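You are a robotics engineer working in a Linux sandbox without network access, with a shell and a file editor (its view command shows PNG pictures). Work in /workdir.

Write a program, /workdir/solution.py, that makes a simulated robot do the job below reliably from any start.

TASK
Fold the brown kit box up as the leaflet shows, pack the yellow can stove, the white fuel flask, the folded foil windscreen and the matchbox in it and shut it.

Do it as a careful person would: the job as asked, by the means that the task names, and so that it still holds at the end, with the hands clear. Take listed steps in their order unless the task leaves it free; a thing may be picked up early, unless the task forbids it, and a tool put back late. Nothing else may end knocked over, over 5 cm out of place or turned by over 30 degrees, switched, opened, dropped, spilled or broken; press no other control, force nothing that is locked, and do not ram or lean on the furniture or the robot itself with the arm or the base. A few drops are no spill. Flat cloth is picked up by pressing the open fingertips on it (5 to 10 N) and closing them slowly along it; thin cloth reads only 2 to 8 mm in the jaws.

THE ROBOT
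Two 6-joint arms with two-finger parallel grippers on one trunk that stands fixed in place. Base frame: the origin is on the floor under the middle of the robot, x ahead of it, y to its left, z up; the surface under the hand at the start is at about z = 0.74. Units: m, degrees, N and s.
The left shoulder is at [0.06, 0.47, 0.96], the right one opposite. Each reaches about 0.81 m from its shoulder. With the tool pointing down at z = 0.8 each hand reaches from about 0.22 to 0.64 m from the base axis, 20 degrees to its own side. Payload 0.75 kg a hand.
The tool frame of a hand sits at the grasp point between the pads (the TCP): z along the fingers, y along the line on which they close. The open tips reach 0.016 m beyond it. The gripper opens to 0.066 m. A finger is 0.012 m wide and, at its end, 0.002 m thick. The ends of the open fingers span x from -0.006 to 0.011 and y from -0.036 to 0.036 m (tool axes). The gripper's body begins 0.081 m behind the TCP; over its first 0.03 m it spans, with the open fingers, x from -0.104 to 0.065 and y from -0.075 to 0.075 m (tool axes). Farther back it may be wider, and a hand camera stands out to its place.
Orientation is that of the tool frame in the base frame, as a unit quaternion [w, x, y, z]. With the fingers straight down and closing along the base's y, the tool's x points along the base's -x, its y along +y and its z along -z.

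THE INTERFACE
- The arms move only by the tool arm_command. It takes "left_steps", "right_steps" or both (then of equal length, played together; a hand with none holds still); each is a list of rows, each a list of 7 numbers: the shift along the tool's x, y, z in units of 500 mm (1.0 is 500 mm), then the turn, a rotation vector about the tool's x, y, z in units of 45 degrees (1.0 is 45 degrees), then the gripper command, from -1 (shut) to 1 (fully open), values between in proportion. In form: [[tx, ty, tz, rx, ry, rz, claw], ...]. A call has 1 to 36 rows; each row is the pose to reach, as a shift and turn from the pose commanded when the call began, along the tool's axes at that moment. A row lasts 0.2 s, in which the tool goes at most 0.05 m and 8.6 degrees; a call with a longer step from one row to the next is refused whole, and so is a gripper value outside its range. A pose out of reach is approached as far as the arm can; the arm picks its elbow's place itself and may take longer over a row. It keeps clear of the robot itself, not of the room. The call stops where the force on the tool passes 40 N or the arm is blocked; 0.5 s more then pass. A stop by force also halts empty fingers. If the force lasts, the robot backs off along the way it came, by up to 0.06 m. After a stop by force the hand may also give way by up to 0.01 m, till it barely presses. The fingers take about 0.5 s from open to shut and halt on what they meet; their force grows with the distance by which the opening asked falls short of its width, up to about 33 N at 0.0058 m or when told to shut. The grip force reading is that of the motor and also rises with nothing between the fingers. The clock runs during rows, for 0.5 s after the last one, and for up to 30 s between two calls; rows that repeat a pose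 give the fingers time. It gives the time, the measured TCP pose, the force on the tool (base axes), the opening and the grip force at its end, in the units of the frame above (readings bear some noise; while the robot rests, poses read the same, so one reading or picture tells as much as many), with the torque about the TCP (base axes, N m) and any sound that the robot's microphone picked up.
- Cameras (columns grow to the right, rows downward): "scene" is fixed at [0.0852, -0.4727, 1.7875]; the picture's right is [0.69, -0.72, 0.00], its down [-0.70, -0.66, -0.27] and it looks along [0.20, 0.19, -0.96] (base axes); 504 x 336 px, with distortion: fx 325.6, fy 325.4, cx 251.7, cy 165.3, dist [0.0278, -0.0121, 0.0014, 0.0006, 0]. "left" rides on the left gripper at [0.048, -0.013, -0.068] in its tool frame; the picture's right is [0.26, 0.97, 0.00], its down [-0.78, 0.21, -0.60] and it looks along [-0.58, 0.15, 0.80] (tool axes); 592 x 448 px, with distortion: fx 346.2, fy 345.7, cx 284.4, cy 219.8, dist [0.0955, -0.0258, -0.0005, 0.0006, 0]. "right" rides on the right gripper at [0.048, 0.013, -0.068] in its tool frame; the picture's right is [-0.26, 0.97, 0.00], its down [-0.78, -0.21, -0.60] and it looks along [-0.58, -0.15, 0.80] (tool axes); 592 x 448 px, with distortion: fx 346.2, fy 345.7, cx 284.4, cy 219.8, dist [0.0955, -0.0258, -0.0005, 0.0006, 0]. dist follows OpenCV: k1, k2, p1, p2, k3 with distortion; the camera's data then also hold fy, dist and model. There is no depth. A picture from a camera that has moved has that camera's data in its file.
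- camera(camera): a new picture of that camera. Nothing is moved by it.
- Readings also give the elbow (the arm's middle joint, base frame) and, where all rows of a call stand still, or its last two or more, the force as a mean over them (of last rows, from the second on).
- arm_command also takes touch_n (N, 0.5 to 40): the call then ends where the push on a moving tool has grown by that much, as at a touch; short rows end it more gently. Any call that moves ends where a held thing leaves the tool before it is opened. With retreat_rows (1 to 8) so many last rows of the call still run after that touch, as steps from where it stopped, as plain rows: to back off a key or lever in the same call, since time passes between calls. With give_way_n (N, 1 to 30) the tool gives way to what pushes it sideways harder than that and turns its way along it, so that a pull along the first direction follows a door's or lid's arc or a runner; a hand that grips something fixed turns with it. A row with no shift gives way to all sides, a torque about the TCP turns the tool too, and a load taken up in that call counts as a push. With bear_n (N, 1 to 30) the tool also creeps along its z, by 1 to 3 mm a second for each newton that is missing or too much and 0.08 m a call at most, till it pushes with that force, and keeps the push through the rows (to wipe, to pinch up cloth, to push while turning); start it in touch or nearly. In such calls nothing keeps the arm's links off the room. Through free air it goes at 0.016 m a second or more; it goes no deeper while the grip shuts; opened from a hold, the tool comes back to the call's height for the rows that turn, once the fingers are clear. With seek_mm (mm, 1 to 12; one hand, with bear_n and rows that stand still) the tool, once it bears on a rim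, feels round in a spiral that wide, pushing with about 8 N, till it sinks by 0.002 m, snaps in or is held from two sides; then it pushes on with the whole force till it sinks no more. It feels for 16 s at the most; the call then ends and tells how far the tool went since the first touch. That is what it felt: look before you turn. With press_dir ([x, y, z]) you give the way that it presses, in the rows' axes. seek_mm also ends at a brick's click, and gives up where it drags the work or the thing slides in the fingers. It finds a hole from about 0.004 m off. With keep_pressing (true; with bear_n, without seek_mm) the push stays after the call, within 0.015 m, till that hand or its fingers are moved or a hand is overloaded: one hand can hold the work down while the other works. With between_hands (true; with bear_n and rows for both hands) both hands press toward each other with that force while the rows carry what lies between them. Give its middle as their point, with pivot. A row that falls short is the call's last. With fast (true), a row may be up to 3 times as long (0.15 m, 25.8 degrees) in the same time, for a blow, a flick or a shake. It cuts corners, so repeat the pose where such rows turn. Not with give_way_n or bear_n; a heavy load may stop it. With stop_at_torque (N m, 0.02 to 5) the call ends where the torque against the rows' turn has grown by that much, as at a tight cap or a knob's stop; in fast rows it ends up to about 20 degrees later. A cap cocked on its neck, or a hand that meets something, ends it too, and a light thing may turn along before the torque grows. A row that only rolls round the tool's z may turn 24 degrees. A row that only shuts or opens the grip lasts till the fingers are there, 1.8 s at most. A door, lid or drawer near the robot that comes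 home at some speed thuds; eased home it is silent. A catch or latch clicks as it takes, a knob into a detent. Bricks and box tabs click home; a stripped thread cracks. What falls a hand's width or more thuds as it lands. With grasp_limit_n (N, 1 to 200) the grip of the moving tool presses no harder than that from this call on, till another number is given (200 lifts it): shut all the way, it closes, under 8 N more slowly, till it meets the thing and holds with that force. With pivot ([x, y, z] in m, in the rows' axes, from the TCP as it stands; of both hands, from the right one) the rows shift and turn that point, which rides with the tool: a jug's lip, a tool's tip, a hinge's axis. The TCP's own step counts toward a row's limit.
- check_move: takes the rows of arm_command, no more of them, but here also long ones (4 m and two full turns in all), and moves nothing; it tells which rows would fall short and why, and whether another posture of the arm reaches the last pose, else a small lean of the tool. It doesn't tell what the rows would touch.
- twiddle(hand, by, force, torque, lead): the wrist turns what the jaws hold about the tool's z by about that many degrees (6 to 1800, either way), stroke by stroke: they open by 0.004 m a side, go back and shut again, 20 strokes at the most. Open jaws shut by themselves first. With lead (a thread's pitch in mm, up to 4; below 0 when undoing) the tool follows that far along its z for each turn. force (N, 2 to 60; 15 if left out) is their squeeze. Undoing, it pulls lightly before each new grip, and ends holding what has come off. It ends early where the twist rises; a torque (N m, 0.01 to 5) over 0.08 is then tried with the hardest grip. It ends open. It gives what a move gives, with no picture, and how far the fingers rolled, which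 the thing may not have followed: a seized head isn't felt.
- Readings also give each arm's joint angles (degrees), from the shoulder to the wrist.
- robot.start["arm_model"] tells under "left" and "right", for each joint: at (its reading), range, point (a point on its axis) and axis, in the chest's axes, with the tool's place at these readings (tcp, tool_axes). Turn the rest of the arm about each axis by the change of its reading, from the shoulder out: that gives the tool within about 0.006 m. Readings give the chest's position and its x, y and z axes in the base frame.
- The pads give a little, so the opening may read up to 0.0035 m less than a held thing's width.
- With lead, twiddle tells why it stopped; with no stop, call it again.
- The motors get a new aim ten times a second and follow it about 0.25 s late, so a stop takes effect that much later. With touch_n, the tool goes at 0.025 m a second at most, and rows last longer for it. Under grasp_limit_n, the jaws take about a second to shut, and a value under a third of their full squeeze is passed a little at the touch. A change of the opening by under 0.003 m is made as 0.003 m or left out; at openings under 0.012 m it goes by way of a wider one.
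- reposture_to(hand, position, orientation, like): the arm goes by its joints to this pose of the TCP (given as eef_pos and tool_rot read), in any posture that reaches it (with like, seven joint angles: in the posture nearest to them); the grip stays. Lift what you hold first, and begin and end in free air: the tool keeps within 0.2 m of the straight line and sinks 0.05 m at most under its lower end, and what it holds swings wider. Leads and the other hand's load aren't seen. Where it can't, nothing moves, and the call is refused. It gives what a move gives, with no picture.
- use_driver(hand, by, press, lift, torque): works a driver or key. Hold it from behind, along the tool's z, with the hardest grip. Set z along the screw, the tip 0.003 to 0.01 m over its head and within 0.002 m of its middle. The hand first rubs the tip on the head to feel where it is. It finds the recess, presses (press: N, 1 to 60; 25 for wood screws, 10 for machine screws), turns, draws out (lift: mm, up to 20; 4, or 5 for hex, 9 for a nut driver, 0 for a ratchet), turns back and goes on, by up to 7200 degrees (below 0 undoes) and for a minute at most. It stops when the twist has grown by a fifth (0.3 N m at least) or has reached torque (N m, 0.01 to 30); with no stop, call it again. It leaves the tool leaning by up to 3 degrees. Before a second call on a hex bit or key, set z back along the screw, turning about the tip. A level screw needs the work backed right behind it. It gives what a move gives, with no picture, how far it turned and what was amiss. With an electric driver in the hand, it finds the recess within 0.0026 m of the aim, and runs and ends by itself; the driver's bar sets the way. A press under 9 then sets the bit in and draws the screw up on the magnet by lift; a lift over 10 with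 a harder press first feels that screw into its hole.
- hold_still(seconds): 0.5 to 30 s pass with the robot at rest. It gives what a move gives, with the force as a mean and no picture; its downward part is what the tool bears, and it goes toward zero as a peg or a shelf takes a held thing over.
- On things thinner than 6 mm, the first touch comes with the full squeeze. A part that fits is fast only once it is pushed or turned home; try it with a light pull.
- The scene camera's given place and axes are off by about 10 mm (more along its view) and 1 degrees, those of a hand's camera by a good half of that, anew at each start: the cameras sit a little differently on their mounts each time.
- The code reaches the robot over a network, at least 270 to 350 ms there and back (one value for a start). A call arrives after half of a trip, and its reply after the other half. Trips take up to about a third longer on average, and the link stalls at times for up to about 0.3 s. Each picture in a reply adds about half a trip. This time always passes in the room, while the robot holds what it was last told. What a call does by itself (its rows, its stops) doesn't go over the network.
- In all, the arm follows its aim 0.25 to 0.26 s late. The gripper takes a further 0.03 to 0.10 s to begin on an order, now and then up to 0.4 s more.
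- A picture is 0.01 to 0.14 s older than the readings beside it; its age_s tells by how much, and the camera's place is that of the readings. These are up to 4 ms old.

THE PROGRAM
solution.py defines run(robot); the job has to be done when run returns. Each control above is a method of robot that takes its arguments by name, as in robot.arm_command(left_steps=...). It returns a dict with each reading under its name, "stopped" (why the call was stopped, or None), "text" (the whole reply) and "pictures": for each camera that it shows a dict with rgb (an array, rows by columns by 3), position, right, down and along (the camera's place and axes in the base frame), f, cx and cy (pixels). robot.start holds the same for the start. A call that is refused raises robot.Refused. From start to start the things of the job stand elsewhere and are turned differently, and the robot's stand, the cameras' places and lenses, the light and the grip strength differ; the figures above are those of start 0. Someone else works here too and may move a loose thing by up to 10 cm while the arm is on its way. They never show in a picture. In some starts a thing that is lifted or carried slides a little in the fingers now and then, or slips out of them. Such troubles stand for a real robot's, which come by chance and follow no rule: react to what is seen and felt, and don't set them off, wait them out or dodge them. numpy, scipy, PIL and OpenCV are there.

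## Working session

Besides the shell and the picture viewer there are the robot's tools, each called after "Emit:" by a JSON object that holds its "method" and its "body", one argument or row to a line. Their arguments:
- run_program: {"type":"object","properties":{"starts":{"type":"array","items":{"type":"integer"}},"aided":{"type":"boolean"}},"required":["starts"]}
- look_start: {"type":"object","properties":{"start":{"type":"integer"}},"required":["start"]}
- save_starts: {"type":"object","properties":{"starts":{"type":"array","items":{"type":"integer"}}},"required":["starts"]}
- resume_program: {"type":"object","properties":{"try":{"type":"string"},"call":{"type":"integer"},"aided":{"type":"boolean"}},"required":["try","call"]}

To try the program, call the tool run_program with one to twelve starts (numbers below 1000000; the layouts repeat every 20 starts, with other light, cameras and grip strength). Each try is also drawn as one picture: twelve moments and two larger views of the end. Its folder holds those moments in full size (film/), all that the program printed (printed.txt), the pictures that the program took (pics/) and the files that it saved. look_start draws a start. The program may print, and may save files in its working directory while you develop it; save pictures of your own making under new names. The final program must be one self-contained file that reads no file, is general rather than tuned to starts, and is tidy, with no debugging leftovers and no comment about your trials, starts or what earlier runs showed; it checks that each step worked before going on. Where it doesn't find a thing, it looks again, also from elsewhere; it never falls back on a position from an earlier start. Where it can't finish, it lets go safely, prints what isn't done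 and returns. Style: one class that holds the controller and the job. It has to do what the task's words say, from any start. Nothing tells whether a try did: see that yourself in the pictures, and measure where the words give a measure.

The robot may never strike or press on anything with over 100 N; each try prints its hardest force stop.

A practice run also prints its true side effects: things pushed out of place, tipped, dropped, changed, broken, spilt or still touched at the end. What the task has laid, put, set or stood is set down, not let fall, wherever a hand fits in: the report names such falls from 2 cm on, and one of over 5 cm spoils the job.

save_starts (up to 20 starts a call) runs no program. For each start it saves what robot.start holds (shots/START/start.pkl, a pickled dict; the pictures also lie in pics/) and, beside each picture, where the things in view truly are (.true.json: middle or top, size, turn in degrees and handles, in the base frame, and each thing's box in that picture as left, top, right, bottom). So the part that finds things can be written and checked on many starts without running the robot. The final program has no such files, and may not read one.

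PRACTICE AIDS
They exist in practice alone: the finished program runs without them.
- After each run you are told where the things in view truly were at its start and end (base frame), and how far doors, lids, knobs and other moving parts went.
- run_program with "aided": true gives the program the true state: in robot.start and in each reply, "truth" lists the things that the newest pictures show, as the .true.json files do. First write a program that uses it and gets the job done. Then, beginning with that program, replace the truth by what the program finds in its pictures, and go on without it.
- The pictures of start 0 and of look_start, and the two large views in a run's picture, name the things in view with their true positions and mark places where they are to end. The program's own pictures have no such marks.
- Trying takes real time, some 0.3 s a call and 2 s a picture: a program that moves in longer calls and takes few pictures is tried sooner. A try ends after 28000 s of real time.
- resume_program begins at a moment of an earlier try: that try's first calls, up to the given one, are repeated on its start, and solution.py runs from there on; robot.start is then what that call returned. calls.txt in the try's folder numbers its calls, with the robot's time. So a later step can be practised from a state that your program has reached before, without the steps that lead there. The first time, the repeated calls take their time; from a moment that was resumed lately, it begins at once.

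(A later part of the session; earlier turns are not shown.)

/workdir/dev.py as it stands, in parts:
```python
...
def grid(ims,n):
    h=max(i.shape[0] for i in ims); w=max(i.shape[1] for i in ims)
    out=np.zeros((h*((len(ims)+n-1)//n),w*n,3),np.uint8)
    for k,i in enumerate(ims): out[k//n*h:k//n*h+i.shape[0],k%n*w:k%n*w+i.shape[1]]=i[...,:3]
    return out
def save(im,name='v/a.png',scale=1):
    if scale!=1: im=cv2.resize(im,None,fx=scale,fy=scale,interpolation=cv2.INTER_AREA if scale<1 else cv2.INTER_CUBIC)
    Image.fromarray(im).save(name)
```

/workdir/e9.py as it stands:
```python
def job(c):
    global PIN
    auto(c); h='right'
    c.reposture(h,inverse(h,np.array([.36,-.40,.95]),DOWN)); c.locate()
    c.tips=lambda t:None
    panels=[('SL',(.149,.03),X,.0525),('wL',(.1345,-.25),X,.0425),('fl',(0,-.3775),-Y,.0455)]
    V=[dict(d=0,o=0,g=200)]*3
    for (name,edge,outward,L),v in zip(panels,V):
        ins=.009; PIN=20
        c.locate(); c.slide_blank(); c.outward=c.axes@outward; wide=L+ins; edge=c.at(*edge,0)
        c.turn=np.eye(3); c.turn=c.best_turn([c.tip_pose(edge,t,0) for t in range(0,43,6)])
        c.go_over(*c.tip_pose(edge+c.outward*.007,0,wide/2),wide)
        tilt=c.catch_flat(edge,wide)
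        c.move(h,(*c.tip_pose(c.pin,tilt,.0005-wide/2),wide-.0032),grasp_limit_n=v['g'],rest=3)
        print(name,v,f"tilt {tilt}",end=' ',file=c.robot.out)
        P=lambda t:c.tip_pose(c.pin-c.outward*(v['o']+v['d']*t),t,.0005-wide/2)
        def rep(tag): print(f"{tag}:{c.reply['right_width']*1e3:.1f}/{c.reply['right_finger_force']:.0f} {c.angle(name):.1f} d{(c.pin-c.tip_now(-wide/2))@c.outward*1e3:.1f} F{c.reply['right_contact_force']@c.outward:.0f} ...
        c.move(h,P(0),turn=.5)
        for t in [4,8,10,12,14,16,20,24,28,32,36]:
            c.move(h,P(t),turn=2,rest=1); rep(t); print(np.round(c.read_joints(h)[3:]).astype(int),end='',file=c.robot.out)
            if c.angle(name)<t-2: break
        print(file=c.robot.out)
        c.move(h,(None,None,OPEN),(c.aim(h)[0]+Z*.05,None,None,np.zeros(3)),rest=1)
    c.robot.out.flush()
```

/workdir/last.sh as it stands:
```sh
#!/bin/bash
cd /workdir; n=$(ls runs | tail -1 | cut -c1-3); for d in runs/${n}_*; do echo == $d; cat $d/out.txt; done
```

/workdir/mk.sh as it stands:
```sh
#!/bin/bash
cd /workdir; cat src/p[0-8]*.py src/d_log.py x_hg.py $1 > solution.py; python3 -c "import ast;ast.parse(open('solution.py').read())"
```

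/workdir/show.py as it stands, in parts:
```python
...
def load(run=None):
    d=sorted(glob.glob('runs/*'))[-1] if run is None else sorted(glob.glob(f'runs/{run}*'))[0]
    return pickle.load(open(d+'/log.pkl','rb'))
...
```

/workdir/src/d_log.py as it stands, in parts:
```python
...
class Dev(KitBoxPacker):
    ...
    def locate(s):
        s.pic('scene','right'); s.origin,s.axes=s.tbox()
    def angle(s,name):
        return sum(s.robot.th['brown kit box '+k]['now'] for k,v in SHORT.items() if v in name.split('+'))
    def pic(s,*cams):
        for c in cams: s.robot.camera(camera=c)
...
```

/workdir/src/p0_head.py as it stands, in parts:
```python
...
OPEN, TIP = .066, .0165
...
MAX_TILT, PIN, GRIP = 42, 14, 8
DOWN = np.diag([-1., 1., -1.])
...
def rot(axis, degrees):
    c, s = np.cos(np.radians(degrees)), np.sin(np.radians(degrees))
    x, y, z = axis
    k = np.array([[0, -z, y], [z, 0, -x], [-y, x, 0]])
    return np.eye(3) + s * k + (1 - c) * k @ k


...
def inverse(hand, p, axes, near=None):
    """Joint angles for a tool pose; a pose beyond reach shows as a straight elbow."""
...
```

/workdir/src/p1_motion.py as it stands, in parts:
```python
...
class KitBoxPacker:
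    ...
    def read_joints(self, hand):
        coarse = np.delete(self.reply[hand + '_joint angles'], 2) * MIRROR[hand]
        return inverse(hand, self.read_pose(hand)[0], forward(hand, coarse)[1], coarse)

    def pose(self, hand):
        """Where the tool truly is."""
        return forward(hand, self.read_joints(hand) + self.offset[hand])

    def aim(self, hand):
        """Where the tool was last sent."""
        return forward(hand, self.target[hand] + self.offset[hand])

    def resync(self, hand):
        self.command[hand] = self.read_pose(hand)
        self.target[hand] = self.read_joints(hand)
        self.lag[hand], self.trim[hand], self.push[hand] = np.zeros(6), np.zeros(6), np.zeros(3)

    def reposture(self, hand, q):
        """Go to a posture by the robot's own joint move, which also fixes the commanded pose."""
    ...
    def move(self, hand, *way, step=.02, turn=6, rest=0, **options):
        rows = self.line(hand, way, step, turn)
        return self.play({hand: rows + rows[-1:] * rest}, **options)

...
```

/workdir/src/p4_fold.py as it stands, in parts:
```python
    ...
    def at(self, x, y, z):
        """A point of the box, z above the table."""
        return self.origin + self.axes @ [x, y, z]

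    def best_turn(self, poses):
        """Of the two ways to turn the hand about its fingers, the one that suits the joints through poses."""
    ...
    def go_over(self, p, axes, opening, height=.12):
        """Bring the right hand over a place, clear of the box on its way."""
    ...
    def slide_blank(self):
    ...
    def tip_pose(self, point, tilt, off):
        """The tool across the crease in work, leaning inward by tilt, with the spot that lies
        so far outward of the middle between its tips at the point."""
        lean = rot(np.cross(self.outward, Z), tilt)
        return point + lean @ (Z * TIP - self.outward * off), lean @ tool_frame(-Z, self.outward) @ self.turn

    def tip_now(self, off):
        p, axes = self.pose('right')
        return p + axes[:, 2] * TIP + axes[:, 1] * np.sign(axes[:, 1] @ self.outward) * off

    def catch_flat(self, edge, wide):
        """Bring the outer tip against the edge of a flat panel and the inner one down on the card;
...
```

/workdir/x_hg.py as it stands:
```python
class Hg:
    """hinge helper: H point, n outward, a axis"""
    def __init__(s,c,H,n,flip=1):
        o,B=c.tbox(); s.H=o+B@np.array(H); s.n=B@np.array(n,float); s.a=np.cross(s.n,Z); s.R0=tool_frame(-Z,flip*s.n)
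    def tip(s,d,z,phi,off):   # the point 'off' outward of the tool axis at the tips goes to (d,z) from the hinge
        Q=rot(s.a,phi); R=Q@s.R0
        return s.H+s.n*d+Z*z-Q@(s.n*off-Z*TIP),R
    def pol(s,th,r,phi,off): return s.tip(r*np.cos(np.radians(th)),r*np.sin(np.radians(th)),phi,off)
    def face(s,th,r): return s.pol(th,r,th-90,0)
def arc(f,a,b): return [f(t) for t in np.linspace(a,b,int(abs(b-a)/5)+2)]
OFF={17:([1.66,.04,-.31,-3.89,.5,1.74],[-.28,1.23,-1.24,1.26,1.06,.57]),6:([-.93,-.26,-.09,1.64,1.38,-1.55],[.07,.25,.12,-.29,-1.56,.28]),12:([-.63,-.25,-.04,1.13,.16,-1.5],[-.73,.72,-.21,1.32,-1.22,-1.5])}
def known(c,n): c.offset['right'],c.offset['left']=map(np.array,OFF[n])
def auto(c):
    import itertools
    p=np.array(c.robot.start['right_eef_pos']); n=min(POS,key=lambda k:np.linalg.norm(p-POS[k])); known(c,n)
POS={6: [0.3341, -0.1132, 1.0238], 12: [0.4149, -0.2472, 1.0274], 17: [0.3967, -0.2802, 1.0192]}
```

Emit:
{"method": "run_program", "body": {
  "starts": [17],
  "aided": true
}}

```text
start 17: the program ran to its end; ended at 162 s after 91 calls; force stops 1, the hardest at 40 N; side effects: none; picture: runs/033_start17/film.png
truly, at the start (base frame, m): brown kit box middle [0.409, -0.329, 0.741], turned -179.0 degrees; yellow can stove middle [0.402, -0.044, 0.772], turned 110.0 degrees; brown kit box inside top [0.409, -0.331, 0.743], turned -179.0 degrees; white fuel flask middle [0.473, 0.025, 0.761], turned 110.0 degrees; folded foil windscreen middle [0.553, 0.054, 0.758], turned 110.0 degrees; matchbox middle [0.373, 0.036, 0.757], turned -160.0 degrees; brown kit box front wall middle [0.407, -0.206, 0.741], turned to -0.0 degrees (shut 90.0, open 0.0); brown kit box wall top middle [0.406, -0.176, 0.741],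 turned to -0.0 degrees (shut 90.0, open 0.0); brown kit box right side middle [0.286, -0.331, 0.741], turned to 0.0 degrees (shut 90.0, open 0.0); brown kit box inner wall middle [0.405, -0.146, 0.741], turned to -0.0 degrees (shut 90.0, open 0.0); brown kit box right front ear middle [0.284, -0.209, 0.741], turned to -0.0 degrees (shut 90.0, open 0.0); brown kit box left side middle [0.532, -0.326, 0.741], turned to 0.0 degrees (shut 90.0, open 0.0); brown kit box left front ear middle [0.53, -0.204, 0.741], turned to -0.0 degrees (shut 90.0, open 0.0); brown kit box back wall middle [0.412, -0.452, 0.741], turned to -0.0 degrees (shut 90.0, open 0.0); brown kit box right back ear middle [0.289, -0.454, 0.741], turned to 0.0 degrees (shut 90.0, open 0.0); brown kit box left back ear middle [0.535, -0.449, 0.741], turned to 0.0 degrees (shut 90.0, open 0.0)
truly, at the end (base frame, m): brown kit box middle [0.409, -0.371, 0.742], turned 179.0 degrees; yellow can stove middle [0.402, -0.044, 0.772], turned 110.0 degrees; brown kit box inside top [0.409, -0.373, 0.743], turned 179.0 degrees; white fuel flask middle [0.473, 0.025, 0.761], turned 110.0 degrees; folded foil windscreen middle [0.553, 0.054, 0.758], turned 110.0 degrees; matchbox middle [0.373, 0.036, 0.757], turned -160.0 degrees; brown kit box lid flap middle [0.403, -0.726, 0.742], turned to 0.0 degrees (shut 90.0, open 0.0); brown kit box lid middle [0.405, -0.612, 0.741], turned to 0.0 degrees (shut 90.0, open 0.0); brown kit box left lid wing middle [0.517, -0.618, 0.742], turned to 0.1 degrees (shut 90.0, open 0.0); brown kit box right lid wing middle [0.292, -0.614, 0.742], turned to 0.0 degrees (shut 90.0, open 0.0); brown kit box back wall middle [0.407, -0.494, 0.742], turned to -0.0 degrees (shut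 90.0, open 0.0); green camp t-shirt middle [0.661, -0.71, 0.775], its own corners (two of the hem, then the upper outer ends) [[0.742, -0.715, 0.742], [0.666, -0.733, 0.741], [0.645, -0.612, 0.741], [0.722, -0.783, 0.743]], the middle of its top edge [0.569, -0.657, 0.742], 17% lying open; brown kit box left back ear middle [0.53, -0.496, 0.742], turned to 0.1 degrees (shut 90.0, open 0.0); brown kit box right back ear middle [0.284, -0.491, 0.742], turned to 0.0 degrees (shut 90.0, open 0.0); kit goods board middle [0.468, 0.023, 0.75], turned 110.0 degrees; brown kit box left side middle [0.532, -0.373, 0.742], turned to 0.0 degrees (shut 90.0, open 0.0)
truly, parts that move: brown kit box front wall turns from 90 (shut) to 0 (open) degrees: -0 at the start, -0 to 0.1 on the way, 0.1 at the end; brown kit box wall top turns from 90 (shut) to 0 (open) degrees: -0 at the start, -0 to -0 on the way, 0 at the end; brown kit box right side turns from 90 (shut) to 0 (open) degrees: 0 at the start, 0 to 0 on the way, 0 at the end; brown kit box inner wall turns from 90 (shut) to 0 (open) degrees: -0 at the start, -0 to -0 on the way, 0 at the end; brown kit box right front ear turns from 90 (shut) to 0 (open) degrees: -0 at the start, -0 to -0 on the way, 0 at the end; brown kit box left side turns from 90 (shut) to 0 (open) degrees: 0 at the start, 0 to 10.5 on the way, 0 at the end; brown kit box left front ear turns from 90 (shut) to 0 (open) degrees: -0 at the start, -0 to -0 on the way, 0 at the end; brown kit box back wall turns from 90 (shut) to 0 (open) degrees: -0 at the start, -0 to -0 on the way, -0 at the end
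```

```bash
cd /workdir; ./last.sh | grep -v slid
```

```text
== runs/033_start17
SL {'d': -0.0003, 'o': -0.004, 'g': 7} tilt -2.5 4:61.0/8 6.0 d0.1 F5,18 h3.7 | 8:60.7/6 10.5 d0.1 F2,19 h3.5 | 12:56.1/0 0.0 d1.7 F-0,21 h3.2 | 
wL {'d': -0.0003, 'o': -0.004, 'g': 7} tilt -3.5 4:49.9/8 7.5 d-0.3 F4,18 h2.9 | 8:49.9/7 11.7 d-0.2 F3,20 h2.6 | 12:44.9/0 0.1 d1.2 F-0,19 h2.1 | 
fl {'d': -0.0003, 'o': -0.004, 'g': 7} tilt -3.0 4:53.1/7 7.8 d-0.4 F3,16 h2.8 | 8:52.9/6 12.1 d-0.3 F2,16 h2.9 | 12:47.6/0 0.0 d1.7 F-0,17 h2.2 | 
```

```bash
cd /workdir; python3 - <<'E'
s=open('e9.py').read()
s=s.replace("V=[dict(d=-.0003,o=-.004,g=7)]*3","V=[dict(d=0,o=0,g=200)]*3").replace("wide-.007","wide-.0032").replace("PIN=16","PIN=20")
s=s.replace("[4,8,12,16,20,24,28,32,36]","[4,8,10,12,14,16,20,24,28,32,36]")
s=s.replace("rep(t)\n","rep(t); print(np.round(c.read_joints(h)[3:]).astype(int),end='',file=c.robot.out)\n")
open('e9.py','w').write(s)
E
./mk.sh e9.py
```

```text
(no output)
```

Emit:
{"method": "run_program", "body": {
  "starts": [17],
  "aided": true
}}

```text
start 17: the program ran to its end; ended at 167 s after 106 calls; force stops 0; side effects: none; picture: runs/034_start17/film.png
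truly, at the start (base frame, m): brown kit box middle [0.409, -0.329, 0.741], turned -179.0 degrees; yellow can stove middle [0.402, -0.044, 0.772], turned 110.0 degrees; brown kit box inside top [0.409, -0.331, 0.743], turned -179.0 degrees; white fuel flask middle [0.473, 0.025, 0.761], turned 110.0 degrees; folded foil windscreen middle [0.553, 0.054, 0.758], turned 110.0 degrees; matchbox middle [0.373, 0.036, 0.757], turned -160.0 degrees; brown kit box front wall middle [0.407, -0.206, 0.741], turned to -0.0 degrees (shut 90.0, open 0.0); brown kit box wall top middle [0.406, -0.176, 0.741], turned to -0.0 degrees (shut 90.0, open 0.0); brown kit box right side middle [0.286, -0.331, 0.741], turned to 0.0 degrees (shut 90.0, open 0.0); brown kit box inner wall middle [0.405, -0.146, 0.741], turned to -0.0 degrees (shut 90.0, open 0.0); brown kit box right front ear middle [0.284, -0.209, 0.741], turned to -0.0 degrees (shut 90.0, open 0.0); brown kit box left side middle [0.532, -0.326, 0.741], turned to 0.0 degrees (shut 90.0, open 0.0); brown kit box left front ear middle [0.53, -0.204, 0.741], turned to -0.0 degrees (shut 90.0, open 0.0); brown kit box back wall middle [0.412, -0.452, 0.741], turned to -0.0 degrees (shut 90.0, open 0.0); brown kit box right back ear middle [0.289, -0.454, 0.741], turned to 0.0 degrees (shut 90.0, open 0.0); brown kit box left back ear middle [0.535, -0.449, 0.741], turned to 0.0 degrees (shut 90.0, open 0.0)
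truly, at the end (base frame, m): brown kit box middle [0.418, -0.37, 0.742], turned 178.0 degrees; yellow can stove middle [0.402, -0.044, 0.772], turned 110.0 degrees; brown kit box inside top [0.418, -0.371, 0.743], turned 178.0 degrees; white fuel flask middle [0.473, 0.025, 0.761], turned 110.0 degrees; folded foil windscreen middle [0.553, 0.054, 0.758], turned 110.0 degrees; matchbox middle [0.373, 0.036, 0.757], turned -160.0 degrees; brown kit box lid flap middle [0.407, -0.724, 0.743], turned to 3.0 degrees (shut 90.0, open 0.0); brown kit box lid middle [0.41, -0.611, 0.741], turned to 0.0 degrees (shut 90.0, open 0.0); brown kit box left lid wing middle [0.523, -0.618, 0.745], turned to 9.7 degrees (shut 90.0, open 0.0); brown kit box right lid wing middle [0.297, -0.611, 0.742], turned to 0.0 degrees (shut 90.0, open 0.0); brown kit box back wall middle [0.414, -0.493, 0.741], turned to -0.0 degrees (shut 90.0, open 0.0); green camp t-shirt middle [0.661, -0.71, 0.775], its own corners (two of the hem, then the upper outer ends) [[0.742, -0.715, 0.742], [0.666, -0.733, 0.741], [0.645, -0.612, 0.741], [0.722, -0.783, 0.743]], the middle of its top edge [0.569, -0.657, 0.742], 17% lying open; brown kit box left back ear middle [0.537, -0.496, 0.742], turned to 0.1 degrees (shut 90.0, open 0.0); brown kit box right back ear middle [0.291, -0.488, 0.742], turned to 0.0 degrees (shut 90.0, open 0.0); kit goods board middle [0.468, 0.023, 0.75], turned 110.0 degrees; brown kit box left side middle [0.541, -0.374, 0.742], turned to 0.2 degrees (shut 90.0, open 0.0)
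truly, parts that move: brown kit box front wall turns from 90 (shut) to 0 (open) degrees: -0 at the start, -0 to 0.1 on the way, 0 at the end; brown kit box wall top turns from 90 (shut) to 0 (open) degrees: -0 at the start, -0 to -0 on the way, 0 at the end; brown kit box right side turns from 90 (shut) to 0 (open) degrees: 0 at the start, 0 to 0 on the way, 0 at the end; brown kit box inner wall turns from 90 (shut) to 0 (open) degrees: -0 at the start, -0 to -0 on the way, 0 at the end; brown kit box right front ear turns from 90 (shut) to 0 (open) degrees: -0 at the start, -0 to -0 on the way, 0 at the end; brown kit box left side turns from 90 (shut) to 0 (open) degrees: 0 at the start, 0 to 14.5 on the way, 0.2 at the end; brown kit box left front ear turns from 90 (shut) to 0 (open) degrees: -0 at the start, -0 to 0.1 on the way, 0.1 at the end; brown kit box back wall turns from 90 (shut) to 0 (open) degrees: -0 at the start, -0 to -0 on the way, -0 at the end
```

```bash
cd /workdir; ./last.sh | grep -v slid
```

```text
== runs/034_start17
SL {'d': 0, 'o': 0, 'g': 200} tilt -3.0 4:61.0/8 7.8 d0.1 F12,16 h3.9 | [  3  46 -78]8:60.7/7 12.5 d0.6 F12,14 h3.8 | [  1  40 -76]10:60.5/7 14.5 d1.1 F11,16 h3.8 | [  0  37 -75]12:57.7/0 0.0 d3.2 F9,18 h3.4 | [ -2  35 -73]
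wL {'d': 0, 'o': 0, 'g': 200} tilt -3.5 4:50.6/7 8.6 d0.1 F12,15 h3.0 | [ 5 48 66]8:50.4/7 13.0 d0.3 F12,16 h2.8 | [ 7 42 65]10:50.1/7 14.9 d0.8 F14,14 h3.0 | [ 8 40 63]12:50.1/6 17.4 d1.1 F12,14 h2.8 | [10 37 61]14:49.9/6 19.4 d1.7 F13,15 h2.7 | [12 34 59]16:49.9/5 21.4 d1.9 F12,15 h3.0 | [14 32 57]20:49.7/4 25.8 d2.4 F10,16 h2.8 | [21 26 50]24:49.2/3 29.8 d2.3 F11,16 h2.8 | [30 21 41]28:46.7/0 9.7 d2.9 F7,15 h2.2 | [46 17 24]
fl {'d': 0, 'o': 0, 'g': 200} tilt -3.0 4:53.6/7 8.5 d0.6 F5,18 h2.7 | [ -1  42 -32]8:53.1/6 12.8 d0.6 F5,16 h2.9 | [ -6  39 -27]10:53.1/6 14.7 d0.5 F5,16 h2.7 | [-10  38 -23]12:52.9/5 16.6 d0.5 F5,16 h3.0 | [-12  37 -19]14:52.9/5 18.3 d0.6 F5,17 h2.8 | [-16  36 -15]16:50.4/0 3.0 d1.5 F4,17 h2.7 | [-19  35 -11]
```

```bash
cd /workdir; cat show.py; python3 - <<'E'
from show import load
L=load('034')
L=L[0] if isinstance(L,tuple) else L
for o in L[19:45]: print(o['n'],o['call'],round(o.get('t',0),1),list((o.get('pictures') or {})),o.get('right_width'),o.get('right_finger_force'))
E
ls runs/034_start17 runs/034_start17/pics | head -40
```

```text
import sys,glob
from dev import *
def load(run=None):
    d=sorted(glob.glob('runs/*'))[-1] if run is None else sorted(glob.glob(f'runs/{run}*'))[0]
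    return pickle.load(open(d+'/log.pkl','rb'))
if __name__=='__main__':
    a=sys.argv[1:]; L=load(None if a[0]=='-' else a[0]); sc=float(a[1]); n=int(a[2]); sel=[int(i) for i in a[3:]]
    ims=[]
    for o in L[1:]:
        for c,p in (o.get('pictures') or {}).items():
            if sel and o['n'] not in sel: continue
            im=(p['rgb'][::-1,::-1] if c!='scene' else cv2.resize(p['rgb'],(592,395))).copy(); cv2.putText(im,f"{o['n']}{c[0]}",(5,30),0,1,(0,255,0),2); ims.append(im)
    save(grid(ims,n),scale=sc)
19 arm_command 26.7 [] 0.066 0.1
20 camera 0 ['scene'] None None
21 camera 0 ['right'] None None
22 arm_command 31.1 [] 0.0621 0.1
23 arm_command 33.0 [] 0.0621 0.1
24 arm_command 34.8 [] 0.0614 0.0
25 arm_command 36.5 [] 0.0623 0.9
26 arm_command 37.8 [] 0.0621 0.9
27 arm_command 40.0 [] 0.0612 0.1
28 arm_command 41.4 [] 0.0614 0.0
29 arm_command 42.7 [] 0.0616 0.1
30 arm_command 43.9 [] 0.0616 0.3
31 arm_command 45.1 [] 0.0616 0.0
32 arm_command 46.4 [] 0.0616 0.1
33 arm_command 47.7 [] 0.0616 0.1
34 arm_command 49.3 [] 0.0614 8.3
35 arm_command 51.6 [] 0.0612 8.2
36 arm_command 53.1 [] 0.061 8.0
37 arm_command 54.6 [] 0.0607 7.2
38 arm_command 55.9 [] 0.0605 6.9
39 arm_command 57.1 [] 0.0577 0.0
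40 arm_command 59.8 [] 0.0658 0.0
41 camera 0 ['scene'] None None
42 camera 0 ['right'] None None
43 arm_command 62.1 [] 0.0658 0.0
44 arm_command 65.4 [] 0.0658 0.0
runs/034_start17:
calls.txt
film
film.png
log.pkl
out.txt
pics
printed.txt
solution.py

runs/034_start17/pics:
000_left.json
000_left.png
000_right.json
000_right.png
000_scene.json
000_scene.png
002_scene.json
002_scene.png
003_right.json
003_right.png
004_scene.json
004_scene.png
005_right.json
005_right.png
014_scene.json
014_scene.png
015_right.json
015_right.png
024_scene.json
024_scene.png
025_right.json
025_right.png
050_scene.json
050_scene.png
051_right.json
051_right.png
061_scene.json
061_scene.png
062_right.json
```

```bash
cd /workdir; python3 - <<'E'
s=open('e9.py').read()
s=s.replace("('wL',(.1345,-.25),X,.0425),('fl',(0,-.3775),-Y,.0455)]","('SR',(-.149,.03),-X,.0525)]")
s=s.replace("[4,8,10,12,14,16,20,24,28,32,36]","[2,4,6,8,10,12,14,16,20,24,28]")
s=s.replace("rep(t); print(np.round(c.read_joints(h)[3:]).astype(int),end='',file=c.robot.out)","rep(t); c.pic('right')")
s=s.replace("c.move(h,P(0),turn=.5)","c.pic('right'); c.move(h,P(0),turn=.5); rep(0); c.pic('right')")
open('e9.py','w').write(s)
E
./mk.sh e9.py
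```

```text
(no output)
```

Emit:
{"method": "run_program", "body": {
  "starts": [17],
  "aided": true
}}

```text
start 17: the program ran to its end; ended at 129 s after 99 calls; force stops 1, the hardest at 52 N; side effects: none; picture: runs/035_start17/film.png
truly, at the start (base frame, m): brown kit box middle [0.409, -0.329, 0.741], turned -179.0 degrees; yellow can stove middle [0.402, -0.044, 0.772], turned 110.0 degrees; brown kit box inside top [0.409, -0.331, 0.743], turned -179.0 degrees; white fuel flask middle [0.473, 0.025, 0.761], turned 110.0 degrees; folded foil windscreen middle [0.553, 0.054, 0.758], turned 110.0 degrees; matchbox middle [0.373, 0.036, 0.757], turned -160.0 degrees; brown kit box front wall middle [0.407, -0.206, 0.741], turned to -0.0 degrees (shut 90.0, open 0.0); brown kit box wall top middle [0.406, -0.176, 0.741], turned to -0.0 degrees (shut 90.0, open 0.0); brown kit box right side middle [0.286, -0.331, 0.741], turned to 0.0 degrees (shut 90.0, open 0.0); brown kit box inner wall middle [0.405, -0.146, 0.741], turned to -0.0 degrees (shut 90.0, open 0.0); brown kit box right front ear middle [0.284, -0.209, 0.741], turned to -0.0 degrees (shut 90.0, open 0.0); brown kit box left side middle [0.532, -0.326, 0.741], turned to 0.0 degrees (shut 90.0, open 0.0); brown kit box left front ear middle [0.53, -0.204, 0.741], turned to -0.0 degrees (shut 90.0, open 0.0); brown kit box back wall middle [0.412, -0.452, 0.741], turned to -0.0 degrees (shut 90.0, open 0.0); brown kit box right back ear middle [0.289, -0.454, 0.741], turned to 0.0 degrees (shut 90.0, open 0.0); brown kit box left back ear middle [0.535, -0.449, 0.741], turned to 0.0 degrees (shut 90.0, open 0.0)
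truly, at the end (base frame, m): brown kit box middle [0.427, -0.383, 0.741], turned -179.0 degrees; yellow can stove middle [0.402, -0.044, 0.772], turned 110.0 degrees; white fuel flask middle [0.473, 0.025, 0.761], turned 110.0 degrees; folded foil windscreen middle [0.553, 0.054, 0.758], turned 110.0 degrees; matchbox middle [0.373, 0.036, 0.757], turned -160.0 degrees; brown kit box right side middle [0.304, -0.384, 0.745], turned to 6.7 degrees (shut 90.0, open 0.0); brown kit box right front ear middle [0.303, -0.262, 0.745], turned to 0.0 degrees (shut 90.0, open 0.0); brown kit box front wall middle [0.426, -0.26, 0.742], turned to 0.0 degrees (shut 90.0, open 0.0); brown kit box wall top middle [0.425, -0.23, 0.742], turned to -0.0 degrees (shut 90.0, open 0.0); brown kit box back wall middle [0.428, -0.506, 0.741], turned to -0.0 degrees (shut 90.0, open 0.0); brown kit box inner wall middle [0.425, -0.201, 0.742], turned to -0.0 degrees (shut 90.0, open 0.0); brown kit box left side middle [0.55, -0.382, 0.742], turned to 0.1 degrees (shut 90.0, open 0.0); brown kit box left front ear middle [0.549, -0.259, 0.742], turned to 0.0 degrees (shut 90.0, open 0.0); brown kit box right lid wing middle [0.316, -0.629, 0.742], turned to 0.0 degrees (shut 90.0, open 0.0); brown kit box left back ear middle [0.551, -0.504, 0.742], turned to 0.1 degrees (shut 90.0, open 0.0); brown kit box lid middle [0.429, -0.624, 0.741], turned to 0.0 degrees (shut 90.0, open 0.0)
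truly, parts that move: brown kit box front wall turns from 90 (shut) to 0 (open) degrees: -0 at the start, -0 to 0.1 on the way, 0 at the end; brown kit box wall top turns from 90 (shut) to 0 (open) degrees: -0 at the start, -0 to -0 on the way, -0 at the end; brown kit box right side turns from 90 (shut) to 0 (open) degrees: 0 at the start, 0 to 24 on the way, 6.7 at the end; brown kit box inner wall turns from 90 (shut) to 0 (open) degrees: -0 at the start, -0 to -0 on the way, -0 at the end; brown kit box right front ear turns from 90 (shut) to 0 (open) degrees: -0 at the start, -0 to -0 on the way, 0 at the end; brown kit box left side turns from 90 (shut) to 0 (open) degrees: 0 at the start, 0 to 14.5 on the way, 0.1 at the end; brown kit box left front ear turns from 90 (shut) to 0 (open) degrees: -0 at the start, -0 to 0.1 on the way, 0 at the end; brown kit box back wall turns from 90 (shut) to 0 (open) degrees: -0 at the start, -0 to -0 on the way, -0 at the end
```

```bash
cd /workdir; ./last.sh | grep -v slid; python3 - <<'E'
from show import load
L=load()
print([(o['n']) for o in L if 'right' in (o.get('pictures') or {})])
E
```

```text
== runs/035_start17
SL {'d': 0, 'o': 0, 'g': 200} tilt -3.0 0:61.4/9 3.7 d-0.1 F10,16 h3.9 | 2:61.2/10 6.0 d-0.1 F11,17 h3.9 | 4:61.2/9 8.0 d0.1 F12,16 h3.8 | 6:61.0/9 10.5 d-0.0 F12,14 h3.7 | 8:60.5/7 12.2 d0.9 F12,16 h3.8 | 10:60.5/7 14.5 d1.1 F12,16 h3.7 | 12:57.5/0 0.0 d3.2 F9,16 h3.5 | 
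SR {'d': 0, 'o': 0, 'g': 200} tilt -2.5 0:60.0/4 2.5 d0.7 F10,28 h3.2 | 2:60.0/4 4.8 d0.5 F8,26 h3.4 | 4:59.8/4 7.2 d0.9 F10,29 h3.2 | 6:59.8/4 9.3 d0.8 F9,28 h3.2 | 8:59.6/3 11.4 d1.2 F11,29 h3.2 | 10:59.6/3 13.6 d1.0 F11,29 h3.5 | 12:59.3/2 15.8 d1.0 F11,29 h3.3 | 14:59.3/2 17.7 d1.2 F11,30 h3.4 | 16:59.1/2 19.9 d1.3 F13,31 h3.5 | 20:58.9/0 23.9 d1.8 F12,31 h3.6 | 24:56.1/0 6.7 d2.9 F11,30 h2.9 | 
[0, 3, 5, 13, 21, 35, 37, 39, 41, 43, 45, 47, 49, 52, 61, 76, 78, 80, 82, 84, 86, 88, 90, 92, 94, 96, 98]
```

```bash
cd /workdir; python3 - <<'E'
from show import *
L=load()
im=[L[n]['pictures']['right']['rgb'][::-1,::-1].copy() for n in (35,47,76,88)]
im=[np.clip(255*(i/255.)**.6,0,255).astype(np.uint8) for i in im]
save(grid(im,2),scale=1.0)
E
```

```text
(no output)
```

View /workdir/v/a.png

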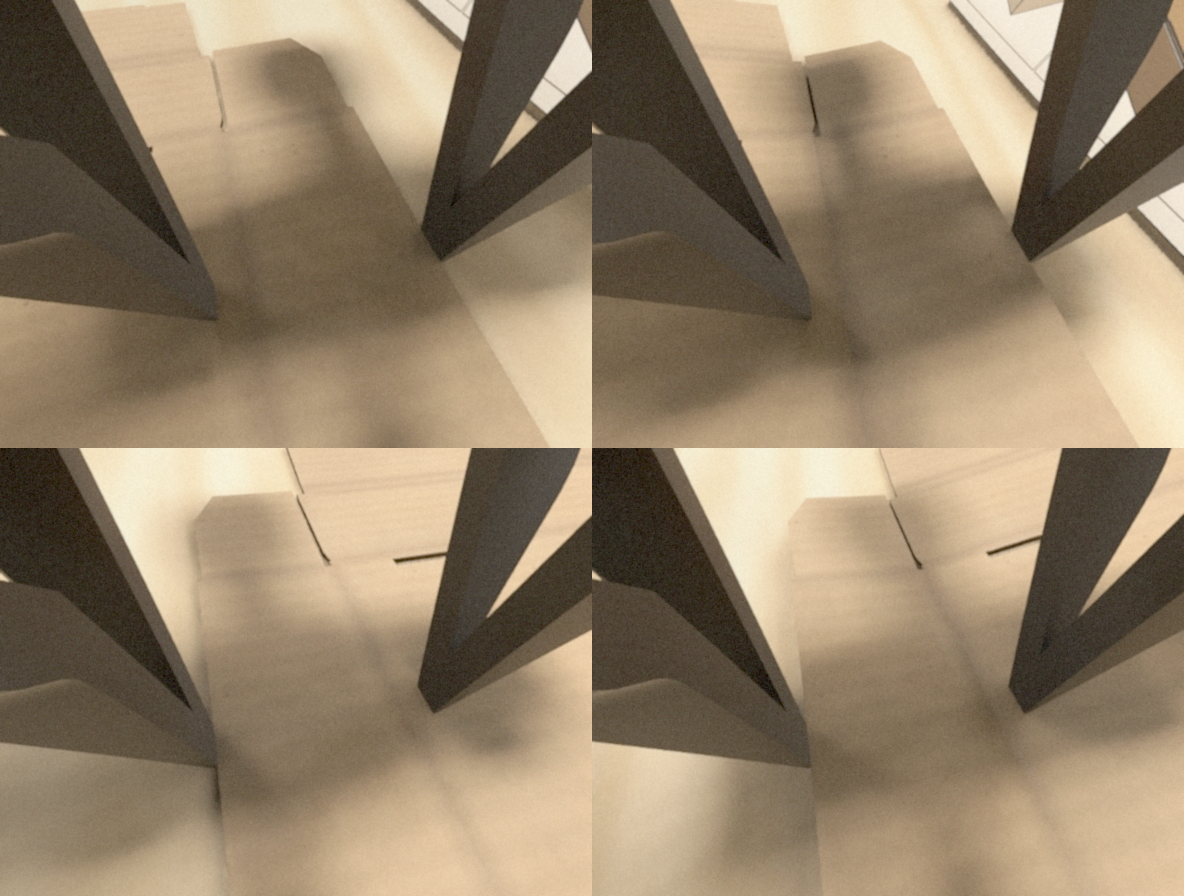

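```bash
cd /workdir; cat > e9.py <<'E'
def job(c):
    global PIN
    auto(c); h='right'
    c.reposture(h,inverse(h,np.array([.36,-.40,.95]),DOWN)); c.locate()
    c.tips=lambda t:None
    SL=('SL',(.149,.03),X,.0525)
    for (name,edge,outward,L),v in [(SL,dict(pin=7,g=2)),(SL,dict(pin=10,g=3,bear=3)),(SL,dict(pin=14,g=5,bear=10)),(SL,dict(pin=30,g=2))]:
        ins=.009; PIN=14
        c.locate()
        if c.angle(name)>3: break
        c.slide_blank(); c.outward=c.axes@outward; wide=L+ins; edge=c.at(*edge,0)
        c.turn=np.eye(3); c.turn=c.best_turn([c.tip_pose(edge,t,0) for t in range(0,43,6)])
        c.go_over(*c.tip_pose(edge+c.outward*.007,0,wide/2),wide)
        tilt=c.catch_flat(edge,wide)
        c.move(h,(*c.tip_pose(c.pin,tilt,.0005-wide/2),wide-.007,-Z*v['pin']),grasp_limit_n=v['g'],rest=5)
        print(name,v,f"tilt {tilt}",end=' ',file=c.robot.out)
        P=lambda t:c.tip_pose(c.pin,t,.0005-wide/2)
        def rep(tag): print(f"{tag}:{c.reply['right_width']*1e3:.1f}/{c.reply['right_finger_force']:.0f} {c.angle(name):.1f} d{(c.pin-c.tip_now(-wide/2))@c.outward*1e3:.1f} F{c.reply['right_contact_force']@c.outward:.0f},{c.reply['right_contact_force'][2]:.0f} h{c.tip_now(-wide/2)[2]*1e3-740:.1f}",end=' | ',file=c.robot.out)
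        t0=tilt
        for t in [0,4,8,12,16,20,24,28,32,36]:
            if 'bear' in v:
                s=np.sign(c.pose(h)[1][:,1]@c.outward)
                c.reply=c.robot.arm_command(right_steps=[[0,0,0,s*(t-t0)*k/4/45,0,0,2*(wide-.007)/OPEN-1] for k in (1,2,3,4,4)],pivot=[0,-s*wide/2,TIP],bear_n=v['bear']); t0=t
                c.resync(h); c.adrift.add(h)
            else: c.move(h,P(t),turn=1,rest=1)
            rep(t)
            if c.angle(name)<t-2: break
        print(file=c.robot.out)
        c.move(h,(None,None,OPEN),(c.aim(h)[0]+Z*.05,None,None,np.zeros(3)),rest=1)
    c.robot.out.flush()
E
./mk.sh e9.py
```

```text
(no output)
```

Emit:
{"method": "run_program", "body": {
  "starts": [17],
  "aided": true
}}

```text
start 17: the program ran to its end; ended at 185 s after 115 calls; force stops 0; side effects: none; picture: runs/036_start17/film.png
truly, at the start (base frame, m): brown kit box middle [0.409, -0.329, 0.741], turned -179.0 degrees; yellow can stove middle [0.402, -0.044, 0.772], turned 110.0 degrees; brown kit box inside top [0.409, -0.331, 0.743], turned -179.0 degrees; white fuel flask middle [0.473, 0.025, 0.761], turned 110.0 degrees; folded foil windscreen middle [0.553, 0.054, 0.758], turned 110.0 degrees; matchbox middle [0.373, 0.036, 0.757], turned -160.0 degrees; brown kit box front wall middle [0.407, -0.206, 0.741], turned to -0.0 degrees (shut 90.0, open 0.0); brown kit box wall top middle [0.406, -0.176, 0.741], turned to -0.0 degrees (shut 90.0, open 0.0); brown kit box right side middle [0.286, -0.331, 0.741], turned to 0.0 degrees (shut 90.0, open 0.0); brown kit box inner wall middle [0.405, -0.146, 0.741], turned to -0.0 degrees (shut 90.0, open 0.0); brown kit box right front ear middle [0.284, -0.209, 0.741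], turned to -0.0 degrees (shut 90.0, open 0.0); brown kit box left side middle [0.532, -0.326, 0.741], turned to 0.0 degrees (shut 90.0, open 0.0); brown kit box left front ear middle [0.53, -0.204, 0.741], turned to -0.0 degrees (shut 90.0, open 0.0); brown kit box back wall middle [0.412, -0.452, 0.741], turned to -0.0 degrees (shut 90.0, open 0.0); brown kit box right back ear middle [0.289, -0.454, 0.741], turned to 0.0 degrees (shut 90.0, open 0.0); brown kit box left back ear middle [0.535, -0.449, 0.741], turned to 0.0 degrees (shut 90.0, open 0.0)
truly, at the end (base frame, m): brown kit box middle [0.405, -0.389, 0.742], turned -177.0 degrees; yellow can stove middle [0.402, -0.044, 0.772], turned 110.0 degrees; brown kit box inside top [0.405, -0.391, 0.743], turned -177.0 degrees; white fuel flask middle [0.473, 0.025, 0.761], turned 110.0 degrees; folded foil windscreen middle [0.553, 0.054, 0.758], turned 110.0 degrees; matchbox middle [0.373, 0.036, 0.757], turned -160.0 degrees; brown kit box left side middle [0.528, -0.382, 0.742], turned to 2.1 degrees (shut 90.0, open 0.0); brown kit box left front ear middle [0.521, -0.26, 0.742], turned to 0.0 degrees (shut 90.0, open 0.0); brown kit box left back ear middle [0.535, -0.505, 0.743], turned to 0.1 degrees (shut 90.0, open 0.0); brown kit box front wall middle [0.398, -0.266, 0.742], turned to 0.0 degrees (shut 90.0, open 0.0); box leaflet middle [0.719, -0.344, 0.873], turned -87.0 degrees; brown kit box wall top middle [0.396, -0.236, 0.742], turned to -0.0 degrees (shut 90.0, open 0.0); brown kit box back wall middle [0.412, -0.512, 0.741], turned to -0.0 degrees (shut 90.0, open 0.0); brown kit box inner wall middle [0.394, -0.207, 0.742], turned to -0.0 degrees (shut 90.0, open 0.0); brown kit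 box right side middle [0.282, -0.396, 0.742], turned to 0.0 degrees (shut 90.0, open 0.0); brown kit box right front ear middle [0.275, -0.274, 0.742], turned to 0.1 degrees (shut 90.0, open 0.0)
truly, parts that move: brown kit box front wall turns from 90 (shut) to 0 (open) degrees: -0 at the start, -0 to -0 on the way, 0 at the end; brown kit box wall top turns from 90 (shut) to 0 (open) degrees: -0 at the start, -0 to -0 on the way, -0 at the end; brown kit box right side turns from 90 (shut) to 0 (open) degrees: 0 at the start, 0 to 0 on the way, 0 at the end; brown kit box inner wall turns from 90 (shut) to 0 (open) degrees: -0 at the start, -0 to -0 on the way, -0 at the end; brown kit box right front ear turns from 90 (shut) to 0 (open) degrees: -0 at the start, -0 to 0.1 on the way, 0.1 at the end; brown kit box left side turns from 90 (shut) to 0 (open) degrees: 0 at the start, 0 to 16.3 on the way, 2.1 at the end; brown kit box left front ear turns from 90 (shut) to 0 (open) degrees: -0 at the start, -0 to -0 on the way, 0 at the end; brown kit box back wall turns from 90 (shut) to 0 (open) degrees: -0 at the start, -0 to -0 on the way, -0 at the end
```

```bash
cd /workdir; ./last.sh | grep -v slid
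```

```text
== runs/036_start17
SL {'pin': 7, 'g': 2} tilt -3.0 0:56.4/2 3.5 d-0.4 F9,7 h4.0 | 4:56.4/2 6.7 d-0.1 F10,6 h3.9 | 8:55.2/0 0.3 d0.0 F10,5 h3.5 | 
SL {'pin': 10, 'g': 3, 'bear': 3} tilt -2.5 0:53.6/1 0.0 d2.2 F-7,8 h5.7 | 4:53.6/0 0.0 d2.1 F-5,9 h10.0 | 
SL {'pin': 14, 'g': 5, 'bear': 10} tilt -2.5 0:55.4/2 0.0 d-1.6 F-2,12 h5.0 | 4:55.2/1 0.0 d-2.0 F-3,12 h8.6 | 
SL {'pin': 30, 'g': 2} tilt -2.5 0:62.1/4 3.0 d0.1 F12,28 h3.6 | 4:61.9/4 7.7 d0.5 F15,25 h3.7 | 8:61.6/2 12.5 d0.4 F15,26 h3.6 | 12:61.4/2 16.3 d0.7 F16,24 h3.6 | 16:53.6/0 2.1 d4.5 F14,25 h2.7 | 
```

```bash
cd /workdir; python3 - <<'E'
from show import *
L=load('035')
def crop(n,x,y):
    i=L[n]['pictures']['right']['rgb'][::-1,::-1][y-30:y+30,x-24:x+24].astype(np.float32)
    i=np.clip(255*(i/255.)**.5*1.5-60,0,255).astype(np.uint8)
    return cv2.resize(i,None,fx=5,fy=5,interpolation=cv2.INTER_CUBIC)
im=[crop(n,433,245) for n in (35,39,43,47,52)]+[crop(n,213,305) for n in (76,82,88,94,96)]
save(np.vstack([np.hstack(im[:5]),np.hstack(im[5:])]),scale=1.0)
E
```

```text
(no output)
```

View /workdir/v/a.png

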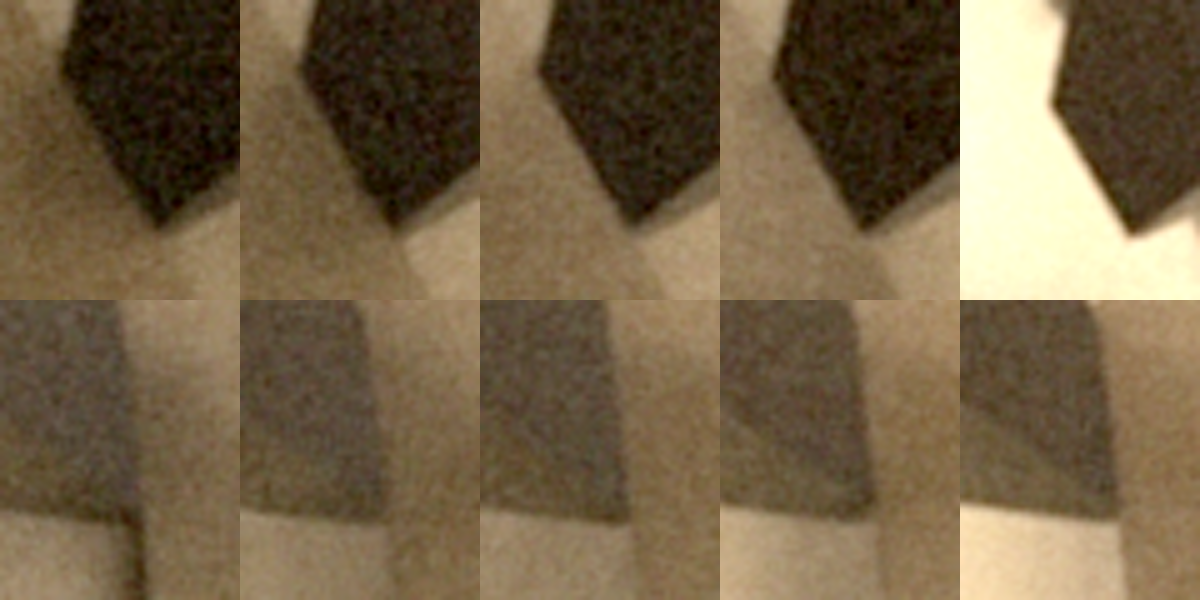

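```bash
cd /workdir; cat > e9.py <<'E'
def job(c):
    global PIN
    auto(c); h='right'; rs=np.random.RandomState(int(c.robot.start['right_eef_pos'][0]*1e4)); U=rs.uniform
    c.reposture(h,inverse(h,np.array([.36,-.40,.95]),DOWN)); c.locate()
    c.tips=lambda t:None; c.say=lambda t:None
    for name,edge0,outward,L,along in [('SL',(.149,0),X,.0525,(0,.07)),('wL',(.1345,-.255),X,.0425,(0,.04)),('fl',(0,-.3775),-Y,.0455,(.06,0))]:
      for k in range(9):
        s=U(-1,1); ins=U(.003,.011); pin=U(10,30); g=rs.choice([2,3,5,8,12,16,200]); lean=U(-15,15); tw=U(-10,10); flip=rs.randint(2); d=U(-.0003,.0002); sp=rs.choice([.5,1,2,4]); PIN=16
        c.locate(); a0=c.angle(name)
        if a0>4: break
        c.slide_blank(); c.outward=c.axes@outward; wide=L+ins; edge=c.at(*(np.array(edge0)+s*np.array(along)),0)
        c.turn=np.eye(3); best=c.best_turn([c.tip_pose(edge,t,0) for t in range(0,43,6)])
        if flip and name!='fl': best=best@rot(Z,180)
        c.turn=best@rot(Y,lean)@rot(Z,tw)
        try:
            c.go_over(*c.tip_pose(edge+c.outward*.007,0,wide/2),wide)
            tilt=c.catch_flat(edge+Z*.006*np.sin(np.radians(abs(lean))),wide)
            c.move(h,(*c.tip_pose(c.pin,tilt,.0005-wide/2),wide-(.0032 if g==200 else .007),-Z*pin),grasp_limit_n=int(g),rest=4)
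            P=lambda t:c.tip_pose(c.pin-c.outward*d*t,t,.0005-wide/2); top=0
            for t in [4,8,10,12,14,16,20,24,28]:
                c.move(h,P(t),turn=sp,rest=1); a=c.angle(name)
                if a<top+.5: break
                top=a
        except Trouble: top=-1; tilt=0
        print(name,f"a0 {a0:.1f} top {top:.0f} s{s:.1f} in{ins*1e3:.0f} pin{pin:.0f} g{g} le{lean:.0f} tw{tw:.0f} f{flip} d{d*1e3:.2f} sp{sp} t{tilt}",file=c.robot.out,flush=True)
        c.move(h,(None,None,OPEN),(c.aim(h)[0]+Z*.05,None,None,np.zeros(3)),rest=1)
E
./mk.sh e9.py
```

```text
(no output)
```

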